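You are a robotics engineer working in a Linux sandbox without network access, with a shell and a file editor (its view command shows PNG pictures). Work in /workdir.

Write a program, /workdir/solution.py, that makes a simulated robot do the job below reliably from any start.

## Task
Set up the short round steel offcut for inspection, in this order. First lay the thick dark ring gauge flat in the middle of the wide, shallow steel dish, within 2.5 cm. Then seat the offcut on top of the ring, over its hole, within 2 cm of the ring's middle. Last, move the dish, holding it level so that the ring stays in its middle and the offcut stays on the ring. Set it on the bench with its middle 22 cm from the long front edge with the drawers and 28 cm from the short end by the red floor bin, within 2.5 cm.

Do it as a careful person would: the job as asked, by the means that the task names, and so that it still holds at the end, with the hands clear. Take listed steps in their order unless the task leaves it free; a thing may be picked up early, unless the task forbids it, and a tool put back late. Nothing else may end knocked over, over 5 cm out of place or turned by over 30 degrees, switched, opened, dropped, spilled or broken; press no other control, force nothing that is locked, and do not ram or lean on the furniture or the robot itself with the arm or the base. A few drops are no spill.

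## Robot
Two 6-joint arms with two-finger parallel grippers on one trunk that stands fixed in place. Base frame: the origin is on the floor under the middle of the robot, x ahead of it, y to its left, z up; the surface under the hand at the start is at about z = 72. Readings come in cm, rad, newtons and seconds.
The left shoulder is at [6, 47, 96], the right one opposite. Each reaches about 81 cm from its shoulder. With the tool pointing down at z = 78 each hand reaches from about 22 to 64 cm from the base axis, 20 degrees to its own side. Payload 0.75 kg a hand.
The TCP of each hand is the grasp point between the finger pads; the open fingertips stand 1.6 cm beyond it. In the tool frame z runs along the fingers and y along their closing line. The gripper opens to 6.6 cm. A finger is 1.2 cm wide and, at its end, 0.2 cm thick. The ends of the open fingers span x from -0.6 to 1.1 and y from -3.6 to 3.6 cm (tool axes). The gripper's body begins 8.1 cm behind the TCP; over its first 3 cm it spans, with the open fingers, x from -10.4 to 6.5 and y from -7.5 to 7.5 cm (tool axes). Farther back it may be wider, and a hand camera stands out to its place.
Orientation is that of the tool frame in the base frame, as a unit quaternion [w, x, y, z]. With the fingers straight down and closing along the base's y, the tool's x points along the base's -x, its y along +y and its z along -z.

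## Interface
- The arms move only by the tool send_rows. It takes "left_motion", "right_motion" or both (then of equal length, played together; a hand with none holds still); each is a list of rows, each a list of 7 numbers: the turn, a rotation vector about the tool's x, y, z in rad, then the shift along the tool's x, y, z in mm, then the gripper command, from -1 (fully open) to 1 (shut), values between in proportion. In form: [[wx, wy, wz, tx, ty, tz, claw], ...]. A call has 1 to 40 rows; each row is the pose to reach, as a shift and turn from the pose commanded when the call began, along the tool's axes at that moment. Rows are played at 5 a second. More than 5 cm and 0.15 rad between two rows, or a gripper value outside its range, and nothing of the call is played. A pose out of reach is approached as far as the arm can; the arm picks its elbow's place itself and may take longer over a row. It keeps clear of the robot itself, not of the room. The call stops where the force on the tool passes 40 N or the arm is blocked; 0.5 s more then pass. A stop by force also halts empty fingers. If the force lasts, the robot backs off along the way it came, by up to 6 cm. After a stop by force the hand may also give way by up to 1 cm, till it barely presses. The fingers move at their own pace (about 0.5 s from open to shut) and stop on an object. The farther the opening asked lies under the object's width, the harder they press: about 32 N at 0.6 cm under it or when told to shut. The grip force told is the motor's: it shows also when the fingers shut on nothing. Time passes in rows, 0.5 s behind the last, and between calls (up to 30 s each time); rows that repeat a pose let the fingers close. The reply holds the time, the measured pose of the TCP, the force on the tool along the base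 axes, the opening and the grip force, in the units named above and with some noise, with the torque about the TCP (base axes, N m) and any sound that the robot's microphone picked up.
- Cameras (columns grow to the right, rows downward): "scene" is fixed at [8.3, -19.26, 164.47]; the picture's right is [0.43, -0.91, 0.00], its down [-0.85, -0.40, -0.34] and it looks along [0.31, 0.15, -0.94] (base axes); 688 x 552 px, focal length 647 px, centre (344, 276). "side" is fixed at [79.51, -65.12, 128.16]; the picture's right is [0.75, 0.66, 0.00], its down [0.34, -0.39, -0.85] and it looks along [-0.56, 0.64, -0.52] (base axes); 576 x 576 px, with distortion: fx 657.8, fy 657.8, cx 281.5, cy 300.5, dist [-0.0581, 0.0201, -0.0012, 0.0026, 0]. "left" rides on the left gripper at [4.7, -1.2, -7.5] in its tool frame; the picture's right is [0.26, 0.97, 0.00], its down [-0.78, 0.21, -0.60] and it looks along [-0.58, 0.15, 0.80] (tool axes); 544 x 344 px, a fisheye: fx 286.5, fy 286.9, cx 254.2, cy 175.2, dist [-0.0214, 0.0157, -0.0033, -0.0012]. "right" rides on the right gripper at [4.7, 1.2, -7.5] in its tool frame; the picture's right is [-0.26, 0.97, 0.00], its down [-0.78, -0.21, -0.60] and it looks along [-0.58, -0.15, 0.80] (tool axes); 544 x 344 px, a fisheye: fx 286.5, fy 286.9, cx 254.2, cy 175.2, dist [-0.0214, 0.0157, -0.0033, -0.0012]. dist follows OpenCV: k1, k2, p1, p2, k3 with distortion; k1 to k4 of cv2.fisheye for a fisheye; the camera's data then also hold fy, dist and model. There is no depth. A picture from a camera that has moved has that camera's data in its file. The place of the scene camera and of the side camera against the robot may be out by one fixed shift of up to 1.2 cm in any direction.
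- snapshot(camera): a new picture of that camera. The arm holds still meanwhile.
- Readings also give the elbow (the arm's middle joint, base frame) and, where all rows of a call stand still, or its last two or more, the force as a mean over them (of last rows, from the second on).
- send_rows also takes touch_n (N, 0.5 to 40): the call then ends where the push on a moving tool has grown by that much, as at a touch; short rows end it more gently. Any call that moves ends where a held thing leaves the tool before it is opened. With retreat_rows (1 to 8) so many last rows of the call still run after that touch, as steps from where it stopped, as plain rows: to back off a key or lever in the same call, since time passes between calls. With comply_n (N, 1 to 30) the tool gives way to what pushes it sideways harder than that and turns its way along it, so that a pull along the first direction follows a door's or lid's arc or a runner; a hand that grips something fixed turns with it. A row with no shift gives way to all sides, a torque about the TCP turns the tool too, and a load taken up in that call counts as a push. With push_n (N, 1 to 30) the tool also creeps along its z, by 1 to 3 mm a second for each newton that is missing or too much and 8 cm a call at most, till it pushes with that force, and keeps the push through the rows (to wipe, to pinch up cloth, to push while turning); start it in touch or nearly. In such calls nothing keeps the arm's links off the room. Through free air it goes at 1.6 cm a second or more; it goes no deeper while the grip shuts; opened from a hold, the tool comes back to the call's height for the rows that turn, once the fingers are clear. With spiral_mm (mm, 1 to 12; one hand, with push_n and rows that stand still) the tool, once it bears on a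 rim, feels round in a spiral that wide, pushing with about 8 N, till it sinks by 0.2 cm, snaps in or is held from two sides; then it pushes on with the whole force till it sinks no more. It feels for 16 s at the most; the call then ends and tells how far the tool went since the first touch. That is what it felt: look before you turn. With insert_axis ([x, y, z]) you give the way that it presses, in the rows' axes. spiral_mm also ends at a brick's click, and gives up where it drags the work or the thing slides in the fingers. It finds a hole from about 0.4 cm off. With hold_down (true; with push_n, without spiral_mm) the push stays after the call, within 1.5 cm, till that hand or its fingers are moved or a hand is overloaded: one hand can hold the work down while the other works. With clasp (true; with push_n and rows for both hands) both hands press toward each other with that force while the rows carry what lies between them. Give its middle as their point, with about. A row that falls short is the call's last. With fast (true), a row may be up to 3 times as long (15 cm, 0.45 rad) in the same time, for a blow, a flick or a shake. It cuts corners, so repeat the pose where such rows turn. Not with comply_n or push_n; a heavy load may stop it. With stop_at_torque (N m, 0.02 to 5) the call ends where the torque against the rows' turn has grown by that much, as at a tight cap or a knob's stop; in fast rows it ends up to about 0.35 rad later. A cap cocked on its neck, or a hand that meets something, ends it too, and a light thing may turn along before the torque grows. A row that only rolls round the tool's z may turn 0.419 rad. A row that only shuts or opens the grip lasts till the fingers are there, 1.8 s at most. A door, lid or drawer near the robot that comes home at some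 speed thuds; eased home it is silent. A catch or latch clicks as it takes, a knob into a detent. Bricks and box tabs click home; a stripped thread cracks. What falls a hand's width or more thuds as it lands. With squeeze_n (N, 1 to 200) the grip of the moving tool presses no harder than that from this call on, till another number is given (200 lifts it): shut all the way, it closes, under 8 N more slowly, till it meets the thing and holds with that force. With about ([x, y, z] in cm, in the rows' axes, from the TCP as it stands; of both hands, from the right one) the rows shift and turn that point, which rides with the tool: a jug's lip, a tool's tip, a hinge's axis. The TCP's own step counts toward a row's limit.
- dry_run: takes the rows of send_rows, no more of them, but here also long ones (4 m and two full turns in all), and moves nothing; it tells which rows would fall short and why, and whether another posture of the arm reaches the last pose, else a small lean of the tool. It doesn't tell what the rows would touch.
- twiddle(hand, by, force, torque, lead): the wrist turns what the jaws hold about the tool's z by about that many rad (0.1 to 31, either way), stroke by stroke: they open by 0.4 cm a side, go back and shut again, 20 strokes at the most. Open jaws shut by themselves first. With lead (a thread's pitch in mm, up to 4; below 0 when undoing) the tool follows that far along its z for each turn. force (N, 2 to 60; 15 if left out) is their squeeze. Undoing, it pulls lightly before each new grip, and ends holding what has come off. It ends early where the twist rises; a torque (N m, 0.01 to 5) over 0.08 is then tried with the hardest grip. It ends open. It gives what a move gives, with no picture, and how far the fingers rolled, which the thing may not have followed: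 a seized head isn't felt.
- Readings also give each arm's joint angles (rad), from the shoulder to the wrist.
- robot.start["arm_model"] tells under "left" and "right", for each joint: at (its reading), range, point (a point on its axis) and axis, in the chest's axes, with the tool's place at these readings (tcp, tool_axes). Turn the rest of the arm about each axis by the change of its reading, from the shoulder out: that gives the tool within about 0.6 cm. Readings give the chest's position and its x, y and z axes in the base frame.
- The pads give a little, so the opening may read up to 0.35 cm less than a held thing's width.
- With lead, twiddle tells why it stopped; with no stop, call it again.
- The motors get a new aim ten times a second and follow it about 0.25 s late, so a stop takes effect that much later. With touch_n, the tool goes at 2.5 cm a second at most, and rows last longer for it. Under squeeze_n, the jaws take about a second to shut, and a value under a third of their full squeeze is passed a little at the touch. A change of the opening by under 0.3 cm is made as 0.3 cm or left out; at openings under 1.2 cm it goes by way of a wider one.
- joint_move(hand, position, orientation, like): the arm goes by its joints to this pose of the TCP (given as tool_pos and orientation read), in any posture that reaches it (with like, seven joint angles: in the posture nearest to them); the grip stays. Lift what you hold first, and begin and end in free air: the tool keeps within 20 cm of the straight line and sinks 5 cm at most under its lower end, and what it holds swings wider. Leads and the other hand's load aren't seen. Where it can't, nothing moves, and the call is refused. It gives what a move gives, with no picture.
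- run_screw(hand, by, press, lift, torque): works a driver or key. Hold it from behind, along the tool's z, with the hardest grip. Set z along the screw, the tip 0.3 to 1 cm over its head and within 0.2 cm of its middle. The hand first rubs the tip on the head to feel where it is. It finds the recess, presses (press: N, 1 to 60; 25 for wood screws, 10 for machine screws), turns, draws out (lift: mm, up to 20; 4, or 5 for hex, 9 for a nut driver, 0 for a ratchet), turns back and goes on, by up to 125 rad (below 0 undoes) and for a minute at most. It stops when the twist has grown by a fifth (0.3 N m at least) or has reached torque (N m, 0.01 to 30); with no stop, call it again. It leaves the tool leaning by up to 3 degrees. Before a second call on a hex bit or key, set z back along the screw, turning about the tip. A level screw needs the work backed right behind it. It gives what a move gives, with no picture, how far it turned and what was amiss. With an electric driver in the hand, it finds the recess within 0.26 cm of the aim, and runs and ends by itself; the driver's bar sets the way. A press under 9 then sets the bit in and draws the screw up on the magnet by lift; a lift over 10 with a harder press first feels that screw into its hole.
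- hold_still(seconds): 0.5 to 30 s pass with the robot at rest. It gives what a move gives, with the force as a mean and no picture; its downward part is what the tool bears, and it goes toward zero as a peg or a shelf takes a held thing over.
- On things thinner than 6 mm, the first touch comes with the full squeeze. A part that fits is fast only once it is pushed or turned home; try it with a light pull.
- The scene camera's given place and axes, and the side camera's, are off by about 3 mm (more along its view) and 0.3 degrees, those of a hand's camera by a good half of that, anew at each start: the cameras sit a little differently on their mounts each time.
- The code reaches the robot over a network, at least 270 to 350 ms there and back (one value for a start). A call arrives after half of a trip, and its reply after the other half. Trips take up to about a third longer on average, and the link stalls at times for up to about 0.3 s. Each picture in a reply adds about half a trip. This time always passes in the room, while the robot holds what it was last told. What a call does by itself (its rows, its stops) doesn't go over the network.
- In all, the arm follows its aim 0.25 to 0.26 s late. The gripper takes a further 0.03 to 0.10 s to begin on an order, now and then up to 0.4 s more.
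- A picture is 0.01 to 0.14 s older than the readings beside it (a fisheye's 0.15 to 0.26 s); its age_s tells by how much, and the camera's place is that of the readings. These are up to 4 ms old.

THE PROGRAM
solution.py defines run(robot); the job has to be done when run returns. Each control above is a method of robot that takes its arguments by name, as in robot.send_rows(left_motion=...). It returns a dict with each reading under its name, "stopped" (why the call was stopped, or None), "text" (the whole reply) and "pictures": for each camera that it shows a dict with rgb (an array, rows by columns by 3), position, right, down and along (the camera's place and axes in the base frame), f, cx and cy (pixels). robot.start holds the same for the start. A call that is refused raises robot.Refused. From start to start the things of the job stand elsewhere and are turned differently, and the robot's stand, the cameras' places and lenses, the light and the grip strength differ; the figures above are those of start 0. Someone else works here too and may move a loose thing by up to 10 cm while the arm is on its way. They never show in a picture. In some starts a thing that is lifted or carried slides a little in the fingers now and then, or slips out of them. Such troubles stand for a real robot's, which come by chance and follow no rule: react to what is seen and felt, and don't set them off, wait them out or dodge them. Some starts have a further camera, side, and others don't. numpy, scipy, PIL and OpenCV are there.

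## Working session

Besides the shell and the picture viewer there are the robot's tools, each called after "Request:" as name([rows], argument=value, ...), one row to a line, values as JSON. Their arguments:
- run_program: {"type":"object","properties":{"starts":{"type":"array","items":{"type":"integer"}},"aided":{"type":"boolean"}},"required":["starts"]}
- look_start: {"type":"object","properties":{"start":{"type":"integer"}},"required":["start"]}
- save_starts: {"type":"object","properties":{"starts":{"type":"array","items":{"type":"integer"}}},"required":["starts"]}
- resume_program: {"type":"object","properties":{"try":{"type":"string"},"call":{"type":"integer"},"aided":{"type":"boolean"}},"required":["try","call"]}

Start 0 reads:
clock: 0.0
left_tool_pos: [34.81, 6.49, 97.59]
left_orientation: [-0.004, 0.001, 1.0, 0.006]
left_force: [-0.3, 0.3, -0.1]
left_moment: [-0.02, 0.03, -0.01]
left_opening: 6.59
left_grip_force: 0.1
left_joint angles: [0.953, 0.518, 0.0, 1.103, 0.0, 1.534, 0.949]
left_elbow: [17.59, 30.71, 119.09]
right_tool_pos: [41.98, -34.39, 101.25]
right_orientation: [-0.005, -0.001, 1.0, -0.001]
right_force: [-0.5, -0.3, -0.3]
right_moment: [-0.02, -0.06, -0.01]
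right_opening: 6.59
right_grip_force: 0.0
right_joint angles: [0.335, 0.089, 0.0, 1.618, 0.002, 1.443, 0.333]
right_elbow: [14.11, -44.21, 125.31]
chest position: [-0.0, -0.0, 96.0]
chest axes: [[1.0, 0.0, 0.0], [0.0, 1.0, 0.0], [0.0, 0.0, 1.0]]
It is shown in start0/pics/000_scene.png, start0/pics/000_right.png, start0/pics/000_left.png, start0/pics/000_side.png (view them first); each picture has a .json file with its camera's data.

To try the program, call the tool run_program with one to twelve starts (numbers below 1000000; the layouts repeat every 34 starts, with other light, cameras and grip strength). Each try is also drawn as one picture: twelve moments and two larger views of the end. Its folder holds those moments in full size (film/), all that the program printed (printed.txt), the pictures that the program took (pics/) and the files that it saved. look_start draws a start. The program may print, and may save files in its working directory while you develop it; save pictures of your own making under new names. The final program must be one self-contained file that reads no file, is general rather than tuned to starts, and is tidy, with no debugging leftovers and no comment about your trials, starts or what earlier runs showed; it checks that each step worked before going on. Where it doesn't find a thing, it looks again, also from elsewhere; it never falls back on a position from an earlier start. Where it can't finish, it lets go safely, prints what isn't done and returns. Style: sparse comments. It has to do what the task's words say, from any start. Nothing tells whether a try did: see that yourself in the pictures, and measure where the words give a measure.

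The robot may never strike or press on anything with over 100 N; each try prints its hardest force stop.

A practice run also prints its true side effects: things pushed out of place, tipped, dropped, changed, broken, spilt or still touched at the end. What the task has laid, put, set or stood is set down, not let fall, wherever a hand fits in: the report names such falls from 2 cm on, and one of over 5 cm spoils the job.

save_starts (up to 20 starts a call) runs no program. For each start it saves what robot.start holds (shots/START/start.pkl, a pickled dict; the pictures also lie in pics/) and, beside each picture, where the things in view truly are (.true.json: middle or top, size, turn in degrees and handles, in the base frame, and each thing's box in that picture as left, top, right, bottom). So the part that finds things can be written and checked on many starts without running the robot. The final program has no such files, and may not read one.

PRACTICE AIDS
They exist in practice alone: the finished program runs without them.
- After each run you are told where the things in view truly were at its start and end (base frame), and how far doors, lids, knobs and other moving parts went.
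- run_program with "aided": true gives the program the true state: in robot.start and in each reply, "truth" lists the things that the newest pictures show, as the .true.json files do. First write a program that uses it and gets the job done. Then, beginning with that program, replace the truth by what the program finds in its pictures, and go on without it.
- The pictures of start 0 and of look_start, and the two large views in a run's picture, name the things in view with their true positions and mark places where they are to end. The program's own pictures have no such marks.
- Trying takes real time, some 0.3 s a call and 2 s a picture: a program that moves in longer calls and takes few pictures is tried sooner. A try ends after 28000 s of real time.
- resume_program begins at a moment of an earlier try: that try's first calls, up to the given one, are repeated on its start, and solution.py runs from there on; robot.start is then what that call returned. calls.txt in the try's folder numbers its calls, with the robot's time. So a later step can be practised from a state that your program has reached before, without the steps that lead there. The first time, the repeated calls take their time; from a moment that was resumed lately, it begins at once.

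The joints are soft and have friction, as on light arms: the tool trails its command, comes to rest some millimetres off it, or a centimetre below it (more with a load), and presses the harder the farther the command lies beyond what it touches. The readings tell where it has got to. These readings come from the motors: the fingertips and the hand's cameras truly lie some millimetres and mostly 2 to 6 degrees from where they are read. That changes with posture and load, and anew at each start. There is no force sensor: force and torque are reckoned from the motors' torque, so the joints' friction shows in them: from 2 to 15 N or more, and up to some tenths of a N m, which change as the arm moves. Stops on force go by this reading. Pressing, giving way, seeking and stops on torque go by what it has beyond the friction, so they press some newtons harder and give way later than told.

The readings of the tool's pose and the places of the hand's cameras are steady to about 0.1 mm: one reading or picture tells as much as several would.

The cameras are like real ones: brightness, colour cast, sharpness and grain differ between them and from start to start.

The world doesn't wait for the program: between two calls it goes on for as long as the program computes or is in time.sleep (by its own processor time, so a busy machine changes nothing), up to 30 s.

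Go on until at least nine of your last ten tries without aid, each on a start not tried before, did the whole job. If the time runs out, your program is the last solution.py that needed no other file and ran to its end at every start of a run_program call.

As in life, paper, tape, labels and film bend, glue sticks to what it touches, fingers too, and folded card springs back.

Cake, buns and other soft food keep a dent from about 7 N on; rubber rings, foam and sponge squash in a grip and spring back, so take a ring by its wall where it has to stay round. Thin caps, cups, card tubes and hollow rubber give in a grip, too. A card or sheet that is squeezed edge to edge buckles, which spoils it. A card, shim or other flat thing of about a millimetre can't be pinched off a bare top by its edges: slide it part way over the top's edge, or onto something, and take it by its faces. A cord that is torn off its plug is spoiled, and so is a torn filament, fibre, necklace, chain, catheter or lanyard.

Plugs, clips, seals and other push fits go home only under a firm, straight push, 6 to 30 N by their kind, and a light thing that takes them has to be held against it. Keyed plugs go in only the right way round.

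```bash
cd /workdir; ls -laR . | head -50; cat start0/pics/*.json; nproc; python3 -V; pip list 2>/dev/null
```

```text
.:
total 16
drwxr-xr-x  4 agent agent 4096 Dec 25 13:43 .
drwxr-xr-x 22 root  root  4096 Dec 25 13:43 ..
drwxr-xr-x  2 agent agent 4096 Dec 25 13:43 pics
drwxr-xr-x  3 agent agent 4096 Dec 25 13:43 start0

./pics:
total 8
drwxr-xr-x 2 agent agent 4096 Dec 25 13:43 .
drwxr-xr-x 4 agent agent 4096 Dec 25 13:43 ..

./start0:
total 12
drwxr-xr-x 3 agent agent 4096 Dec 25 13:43 .
drwxr-xr-x 4 agent agent 4096 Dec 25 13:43 ..
drwxr-xr-x 2 agent agent 4096 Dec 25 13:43 pics

./start0/pics:
total 1492
drwxr-xr-x 2 agent agent   4096 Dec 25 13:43 .
drwxr-xr-x 3 agent agent   4096 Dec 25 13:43 ..
-rw-r--r-- 1 agent agent    272 Jan  1  1970 000_left.json
-rw-r--r-- 1 agent agent 244708 Jan  1  1970 000_left.png
-rw-r--r-- 1 agent agent    276 Jan  1  1970 000_right.json
-rw-r--r-- 1 agent agent 254315 Jan  1  1970 000_right.png
-rw-r--r-- 1 agent agent    195 Jan  1  1970 000_scene.json
-rw-r--r-- 1 agent agent 560618 Jan  1  1970 000_scene.png
-rw-r--r-- 1 agent agent    275 Jan  1  1970 000_side.json
-rw-r--r-- 1 agent agent 434342 Jan  1  1970 000_side.png
{"position": [30.15, 5.18, 105.15], "right": [-0.2538, 0.9672, 0.015], "down": [0.7799, 0.1955, 0.5945], "along": [0.5721, 0.1626, -0.8039], "f": 286.5, "cx": 254.2, "cy": 175.2, "fy": 286.9, "dist": [-0.0214, 0.0157, -0.0033, -0.0012], "model": "fisheye", "age_s": 0.249}{"position": [37.37, -33.21, 108.87], "right": [0.2549, 0.967, -0.0024], "down": [0.7813, -0.2044, 0.5898], "along": [0.5699, -0.1522, -0.8075], "f": 286.5, "cx": 254.2, "cy": 175.2, "fy": 286.9, "dist": [-0.0214, 0.0157, -0.0033, -0.0012], "model": "fisheye", "age_s": 0.202}{"position": [8.3, -19.26, 164.47], "right": [0.4251, -0.9052, 0.0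], "down": [-0.8501, -0.3992, -0.3433], "along": [0.3108, 0.1459, -0.9392], "f": 647.3, "cx": 344.0, "cy": 276.0, "age_s": 0.017}{"position": [79.51, -65.12, 128.16], "right": [0.7532, 0.6578, 0.0], "down": [0.3439, -0.3937, -0.8525], "along": [-0.5608, 0.6421, -0.5227], "f": 657.8, "cx": 281.5, "cy": 300.5, "fy": 657.8, "dist": [-0.0581, 0.0201, -0.0012, 0.0026, 0], "model": "radial", "age_s": 0.042}2
Python 3.13.15
```

View /workdir/start0/pics/000_scene.png

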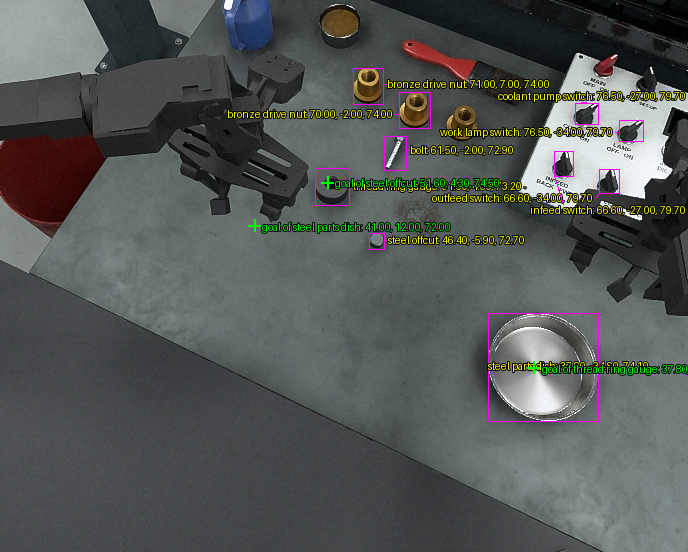

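View /workdir/start0/pics/000_side.png

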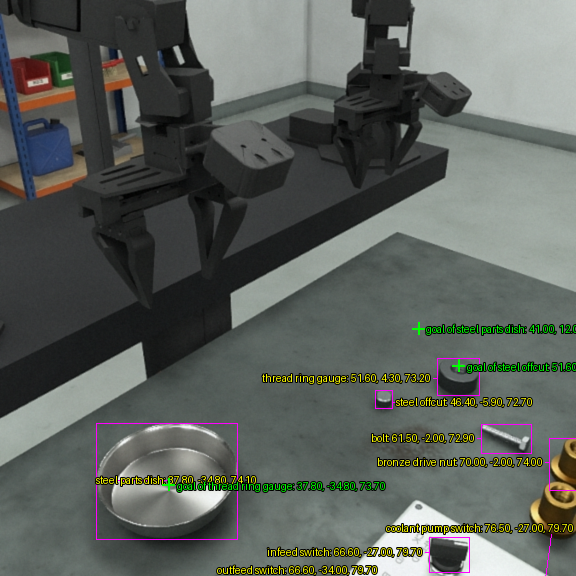

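View /workdir/start0/pics/000_left.png

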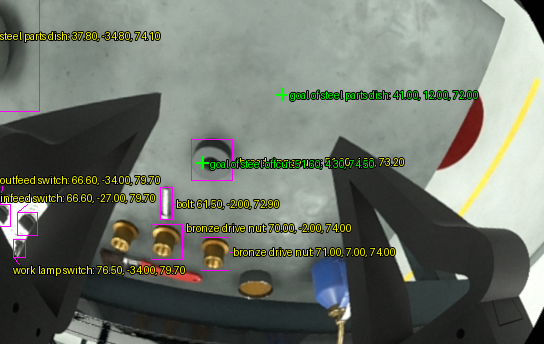

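View /workdir/start0/pics/000_right.png

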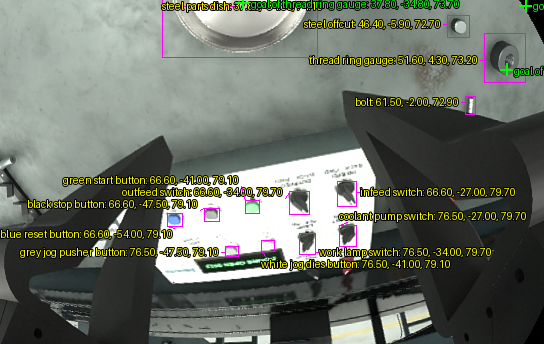

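Request:
save_starts(starts=[0,1,2,3,4,5,6,7,8,9,10,11,12,13,14,15,16,17,18,19])

```text
shots/0: start.pkl, pics/000_scene.true.json, pics/000_right.true.json, pics/000_left.true.json, pics/000_side.true.json
shots/1: start.pkl, pics/000_scene.true.json, pics/000_right.true.json, pics/000_left.true.json, pics/000_side.true.json
shots/2: start.pkl, pics/000_scene.true.json, pics/000_right.true.json, pics/000_left.true.json, pics/000_side.true.json
shots/3: start.pkl, pics/000_scene.true.json, pics/000_right.true.json, pics/000_left.true.json, pics/000_side.true.json
shots/4: start.pkl, pics/000_scene.true.json, pics/000_right.true.json, pics/000_left.true.json, pics/000_side.true.json
shots/5: start.pkl, pics/000_scene.true.json, pics/000_right.true.json, pics/000_left.true.json, pics/000_side.true.json
shots/6: start.pkl, pics/000_scene.true.json, pics/000_right.true.json, pics/000_left.true.json, pics/000_side.true.json
shots/7: start.pkl, pics/000_scene.true.json, pics/000_right.true.json, pics/000_left.true.json, pics/000_side.true.json
shots/8: start.pkl, pics/000_scene.true.json, pics/000_right.true.json, pics/000_left.true.json, pics/000_side.true.json
shots/9: start.pkl, pics/000_scene.true.json, pics/000_right.true.json, pics/000_left.true.json, pics/000_side.true.json
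shots/10: start.pkl, pics/000_scene.true.json, pics/000_right.true.json, pics/000_left.true.json, pics/000_side.true.json
shots/11: start.pkl, pics/000_scene.true.json, pics/000_right.true.json, pics/000_left.true.json, pics/000_side.true.json
shots/12: start.pkl, pics/000_scene.true.json, pics/000_right.true.json, pics/000_left.true.json, pics/000_side.true.json
shots/13: start.pkl, pics/000_scene.true.json, pics/000_right.true.json, pics/000_left.true.json, pics/000_side.true.json
shots/14: start.pkl, pics/000_scene.true.json, pics/000_right.true.json, pics/000_left.true.json, pics/000_side.true.json
shots/15: start.pkl, pics/000_scene.true.json, pics/000_right.true.json, pics/000_left.true.json, pics/000_side.true.json
shots/16: start.pkl, pics/000_scene.true.json, pics/000_right.true.json, pics/000_left.true.json, pics/000_side.true.json
shots/17: start.pkl, pics/000_scene.true.json, pics/000_right.true.json, pics/000_left.true.json, pics/000_side.true.json
shots/18: start.pkl, pics/000_scene.true.json, pics/000_right.true.json, pics/000_left.true.json, pics/000_side.true.json
shots/19: start.pkl, pics/000_scene.true.json, pics/000_right.true.json, pics/000_left.true.json, pics/000_side.true.json
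```

```bash
cd /workdir; ls shots/0 shots/0/pics; cat shots/0/pics/000_scene.true.json; echo; python3 -c "
import pickle
s=pickle.load(open('shots/0/start.pkl','rb'))
for k,v in s.items():
    if k=='pictures':
        for c,p in v.items(): print(c,{a:(b if a!='rgb' else b.shape) for a,b in p.items()})
    else: print(k,v)
"; python3 -c "import cv2,scipy,numpy;print(cv2.__version__,scipy.__version__,numpy.__version__)"
```

```text
shots/0:
pics
start.pkl

shots/0/pics:
000_left.json
000_left.png
000_left.true.json
000_right.json
000_right.png
000_right.true.json
000_scene.json
000_scene.png
000_scene.true.json
000_side.json
000_side.png
000_side.true.json
{"time_s": 0.0, "things": [{"name": "thread ring gauge", "centre": [51.6, 4.3, 73.2], "size": [5.3, 5.0, 2.4], "yaw": -104.0, "tilt": 0, "foot_top_z": [72.0, 74.4], "box": [315, 168, 349, 205]}, {"name": "steel parts dish", "centre": [37.8, -34.8, 74.1], "size": [15.0, 14.6, 4.2], "yaw": -86.0, "tilt": 0, "foot_top_z": [72.0, 76.2], "box": [488, 313, 598, 421]}, {"name": "steel offcut", "centre": [46.4, -5.9, 72.7], "size": [2.2, 2.2, 1.4], "yaw": 91.0, "tilt": 0, "foot_top_z": [72.0, 73.4], "box": [369, 233, 384, 249]}, {"name": "steel bench top", "top": [54.0, -60.0, 72.0], "size": [66.0, 196.0], "yaw": -180.0}, {"name": "outfeed switch", "centre": [66.6, -34.0, 79.7], "handles": [[66.6, -34.0, 80.2]], "moves": "turns", "axis": [0.0, 0.0, -1.0], "pivot": [66.6, -34.0, 78.6], "now": 0.0, "shut_open": [0.0, 60.0], "box": [599, 169, 619, 193]}, {"name": "infeed switch", "centre": [66.6, -27.0, 79.7], "handles": [[66.6, -27.0, 80.2]], "moves": "turns", "axis": [0.0, 0.0, -1.0], "pivot": [66.6, -27.0, 78.6], "now": 0.0, "shut_open": [0.0, 60.0], "box": [554, 151, 573, 176]}, {"name": "green start button", "centre": [66.6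, -41.0, 79.1], "handles": [[66.6, -41.0, 79.5]], "moves": "slides", "axis": [0.0, 0.0, -1.0], "now": -0.0, "shut_open": [0.0, 0.4]}, {"name": "black stop button", "centre": [66.6, -47.5, 79.1], "handles": [[66.6, -47.5, 79.5]], "moves": "slides", "axis": [0.0, 0.0, -1.0], "now": -0.0, "shut_open": [0.0, 0.4]}, {"name": "bolt", "centre": [61.5, -2.0, 72.9], "size": [5.8, 2.0, 1.7], "yaw": 180.0, "tilt": 0, "foot_top_z": [72.0, 73.7], "box": [384, 136, 406, 170]}, {"name": "blue reset button", "centre": [66.6, -54.0, 79.1], "handles": [[66.6, -54.0, 79.5]], "moves": "slides", "axis": [0.0, 0.0, -1.0], "now": -0.0, "shut_open": [0.0, 0.4]}, {"name": "work lamp switch", "centre": [76.5, -34.0, 79.7], "handles": [[76.5, -34.0, 80.2]], "moves": "turns", "axis": [0.0, 0.0, -1.0], "pivot": [76.5, -34.0, 78.6], "now": 60.0, "shut_open": [0.0, 60.0], "box": [619, 120, 643, 141]}, {"name": "coolant pump switch", "centre": [76.5, -27.0, 79.7], "handles": [[76.5, -27.0, 80.2]], "moves": "turns", "axis": [0.0, 0.0, -1.0], "pivot": [76.5, -27.0, 78.6], "now": 60.0, "shut_open": [0.0, 60.0], "box": [575, 103, 598, 124]}, {"name": "white jog dies button", "centre": [76.5, -41.0, 79.1], "handles": [[76.5, -41.0, 79.5]], "moves": "slides", "axis": [0.0, 0.0, -1.0], "now": -0.0, "shut_open": [0.0, 0.4]}, {"name": "grey jog pusher button", "centre": [76.5, -47.5, 79.1], "handles": [[76.5, -47.5, 79.5]], "moves": "slides", "axis": [0.0, 0.0, -1.0], "now": -0.0, "shut_open": [0.0, 0.4]}, {"name": "bronze drive nut", "centre": [70.0, -2.0, 74.0], "size": [5.0, 4.8, 4.0], "yaw": -160.0, "tilt": 0, "foot_top_z": [72.0, 76.0], "box": [399, 92, 430, 128]}, {"name": "bronze drive nut", "centre": [71.0, 7.0, 74.0], "size": [5.0, 4.8, 4.0], "yaw": -140.0, "tilt": 0, "foot_top_z": [72.0, 76.0], "box":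 [353, 68, 383, 104]}]}
stopped None
text clock: 0.0
left_tool_pos: [34.81, 6.49, 97.59]
left_orientation: [-0.004, 0.001, 1.0, 0.006]
left_force: [-0.3, 0.3, -0.1]
left_moment: [-0.02, 0.03, -0.01]
left_opening: 6.59
left_grip_force: 0.1
left_joint angles: [0.953, 0.518, 0.0, 1.103, 0.0, 1.534, 0.949]
left_elbow: [17.59, 30.71, 119.09]
right_tool_pos: [41.98, -34.39, 101.25]
right_orientation: [-0.005, -0.001, 1.0, -0.001]
right_force: [-0.5, -0.3, -0.3]
right_moment: [-0.02, -0.06, -0.01]
right_opening: 6.59
right_grip_force: 0.0
right_joint angles: [0.335, 0.089, 0.0, 1.618, 0.002, 1.443, 0.333]
right_elbow: [14.11, -44.21, 125.31]
chest position: [-0.0, -0.0, 96.0]
chest axes: [[1.0, 0.0, 0.0], [0.0, 1.0, 0.0], [0.0, 0.0, 1.0]]
clock 0.0
left_tool_pos [34.81, 6.49, 97.59]
left_orientation [-0.004, 0.001, 1.0, 0.006]
left_force [-0.3, 0.3, -0.1]
left_moment [-0.02, 0.03, -0.01]
left_opening 6.59
left_grip_force 0.1
left_joint angles [0.953, 0.518, 0.0, 1.103, 0.0, 1.534, 0.949]
left_elbow [17.59, 30.71, 119.09]
right_tool_pos [41.98, -34.39, 101.25]
right_orientation [-0.005, -0.001, 1.0, -0.001]
right_force [-0.5, -0.3, -0.3]
right_moment [-0.02, -0.06, -0.01]
right_opening 6.59
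right_grip_force 0.0
right_joint angles [0.335, 0.089, 0.0, 1.618, 0.002, 1.443, 0.333]
right_elbow [14.11, -44.21, 125.31]
chest position [-0.0, -0.0, 96.0]
chest axes [[1.0, 0.0, 0.0], [0.0, 1.0, 0.0], [0.0, 0.0, 1.0]]
scene {'position': array([  8.3 , -19.26, 164.47]), 'right': array([ 0.4251, -0.9052,  0.    ]), 'down': array([-0.8501, -0.3992, -0.3433]), 'along': array([ 0.3108,  0.1459, -0.9392]), 'f': 647.3, 'cx': 344.0, 'cy': 276.0, 'age_s': 0.017, 'rgb': (552, 688, 3)}
right {'position': array([ 37.37, -33.21, 108.87]), 'right': array([ 0.2549,  0.967 , -0.0024]), 'down': array([ 0.7813, -0.2044,  0.5898]), 'along': array([ 0.5699, -0.1522, -0.8075]), 'f': 286.5, 'cx': 254.2, 'cy': 175.2, 'fy': 286.9, 'dist': array([-0.0214,  0.0157, -0.0033, -0.0012]), 'model': 'fisheye', 'age_s': 0.202, 'rgb': (344, 544, 3)}
left {'position': array([ 30.15,   5.18, 105.15]), 'right': array([-0.2538,  0.9672,  0.015 ]), 'down': array([0.7799, 0.1955, 0.5945]), 'along': array([ 0.5721,  0.1626, -0.8039]), 'f': 286.5, 'cx': 254.2, 'cy': 175.2, 'fy': 286.9, 'dist': array([-0.0214,  0.0157, -0.0033, -0.0012]), 'model': 'fisheye', 'age_s': 0.249, 'rgb': (344, 544, 3)}
side {'position': array([ 79.51, -65.12, 128.16]), 'right': array([0.7532, 0.6578, 0.    ]), 'down': array([ 0.3439, -0.3937, -0.8525]), 'along': array([-0.5608,  0.6421, -0.5227]), 'f': 657.8, 'cx': 281.5, 'cy': 300.5, 'fy': 657.8, 'dist': array([-0.0581,  0.0201, -0.0012,  0.0026,  0.    ]), 'model': 'radial', 'age_s': 0.042, 'rgb': (576, 576, 3)}
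arm_model {'left': {'at': [0.95295, 0.51836, 0.00017, 1.10357, -0.00087, 1.53467, 0.95033], 'range': [[-3.05433, 3.05433], [-1.81514, 1.22173], [0.0, 0.0], [0.03491, 3.10669], [-3.05433, 3.05433], [-1.8326, 2.19911], [-3.05433, 3.05433]], 'point': [[6.0, 47.0, -4.81], [6.0, 47.0, 0.0], [6.0, 47.0, 0.0], [17.61, 30.67, 23.11], [29.18, 14.39, 22.09], [34.96, 6.25, 21.57], [34.88, 6.38, 11.1]], 'axis': [[0.0, 0.0, -1.0], [0.8151, 0.5793, 0.0], [0.0, 0.0, 0.0], [0.8151, 0.5793, 0.0], [-0.5786, 0.814, 0.0512], [0.8151, 0.5793, 0.0008], [0.008, -0.0127, 0.9999]], 'slides': [False, False, False, False, False, False, False], 'tcp': [34.81, 6.5, 1.6], 'tool_axes': [[-1.0, 0.0018, 0.0072], [0.0019, 0.9999, 0.0127], [-0.0072, 0.0127, -0.9999]]}, 'right': {'at': [0.33545, 0.08971, 0.0, 1.61862, 0.00262, 1.44391, 0.33283], 'range': [[-3.05433, 3.05433], [-1.81514, 1.22173], [0.0, 0.0], [0.03491, 3.10669], [-3.05433, 3.05433], [-1.8326, 2.19911], [-3.05433, 3.05433]], 'point': [[6.0, -47.0, -4.8], [6.0, -47.0, 0.0], [6.0, -47.0, 0.0], [14.14, -44.16, 29.35], [32.85, -37.64, 26.6], [42.2, -34.38, 25.23], [42.09, -34.39, 14.76]], 'axis': [[0.0, 0.0, 1.0], [-0.3292, 0.9443, 0.0], [0.0, 0.0, 0.0], [-0.3292, 0.9443, 0.0], [0.9353, 0.3261, -0.1372], [-0.3288, 0.9444, 0.0025], [-0.0109, -0.0011, -0.9999]], 'slides': [False, False, False, False, False, False, False], 'tcp': [41.99, -34.4, 5.26], 'tool_axes': [[-0.9999, -0.0015, 0.0101], [-0.0015, 1.0, -0.0011], [-0.0101, -0.0011, -0.9999]]}}
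4.12.0 1.16.1 2.3.5
```

Request:
save_starts(starts=[20,21,22,23,24,25,26,27,28,29,30,31,32,33,34,35,36,37,38,39])

```text
shots/20: start.pkl, pics/000_scene.true.json, pics/000_right.true.json, pics/000_left.true.json, pics/000_side.true.json
shots/21: start.pkl, pics/000_scene.true.json, pics/000_right.true.json, pics/000_left.true.json, pics/000_side.true.json
shots/22: start.pkl, pics/000_scene.true.json, pics/000_right.true.json, pics/000_left.true.json, pics/000_side.true.json
shots/23: start.pkl, pics/000_scene.true.json, pics/000_right.true.json, pics/000_left.true.json, pics/000_side.true.json
shots/24: start.pkl, pics/000_scene.true.json, pics/000_right.true.json, pics/000_left.true.json, pics/000_side.true.json
shots/25: start.pkl, pics/000_scene.true.json, pics/000_right.true.json, pics/000_left.true.json, pics/000_side.true.json
shots/26: start.pkl, pics/000_scene.true.json, pics/000_right.true.json, pics/000_left.true.json, pics/000_side.true.json
shots/27: start.pkl, pics/000_scene.true.json, pics/000_right.true.json, pics/000_left.true.json, pics/000_side.true.json
shots/28: start.pkl, pics/000_scene.true.json, pics/000_right.true.json, pics/000_left.true.json, pics/000_side.true.json
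shots/29: start.pkl, pics/000_scene.true.json, pics/000_right.true.json, pics/000_left.true.json, pics/000_side.true.json
shots/30: start.pkl, pics/000_scene.true.json, pics/000_right.true.json, pics/000_left.true.json, pics/000_side.true.json
shots/31: start.pkl, pics/000_scene.true.json, pics/000_right.true.json, pics/000_left.true.json, pics/000_side.true.json
shots/32: start.pkl, pics/000_scene.true.json, pics/000_right.true.json, pics/000_left.true.json, pics/000_side.true.json
shots/33: start.pkl, pics/000_scene.true.json, pics/000_right.true.json, pics/000_left.true.json, pics/000_side.true.json
shots/34: start.pkl, pics/000_scene.true.json, pics/000_right.true.json, pics/000_left.true.json, pics/000_side.true.json
shots/35: start.pkl, pics/000_scene.true.json, pics/000_right.true.json, pics/000_left.true.json, pics/000_side.true.json
shots/36: start.pkl, pics/000_scene.true.json, pics/000_right.true.json, pics/000_left.true.json, pics/000_side.true.json
shots/37: start.pkl, pics/000_scene.true.json, pics/000_right.true.json, pics/000_left.true.json, pics/000_side.true.json
shots/38: start.pkl, pics/000_scene.true.json, pics/000_right.true.json, pics/000_left.true.json, pics/000_side.true.json
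shots/39: start.pkl, pics/000_scene.true.json, pics/000_right.true.json, pics/000_left.true.json, pics/000_side.true.json
```

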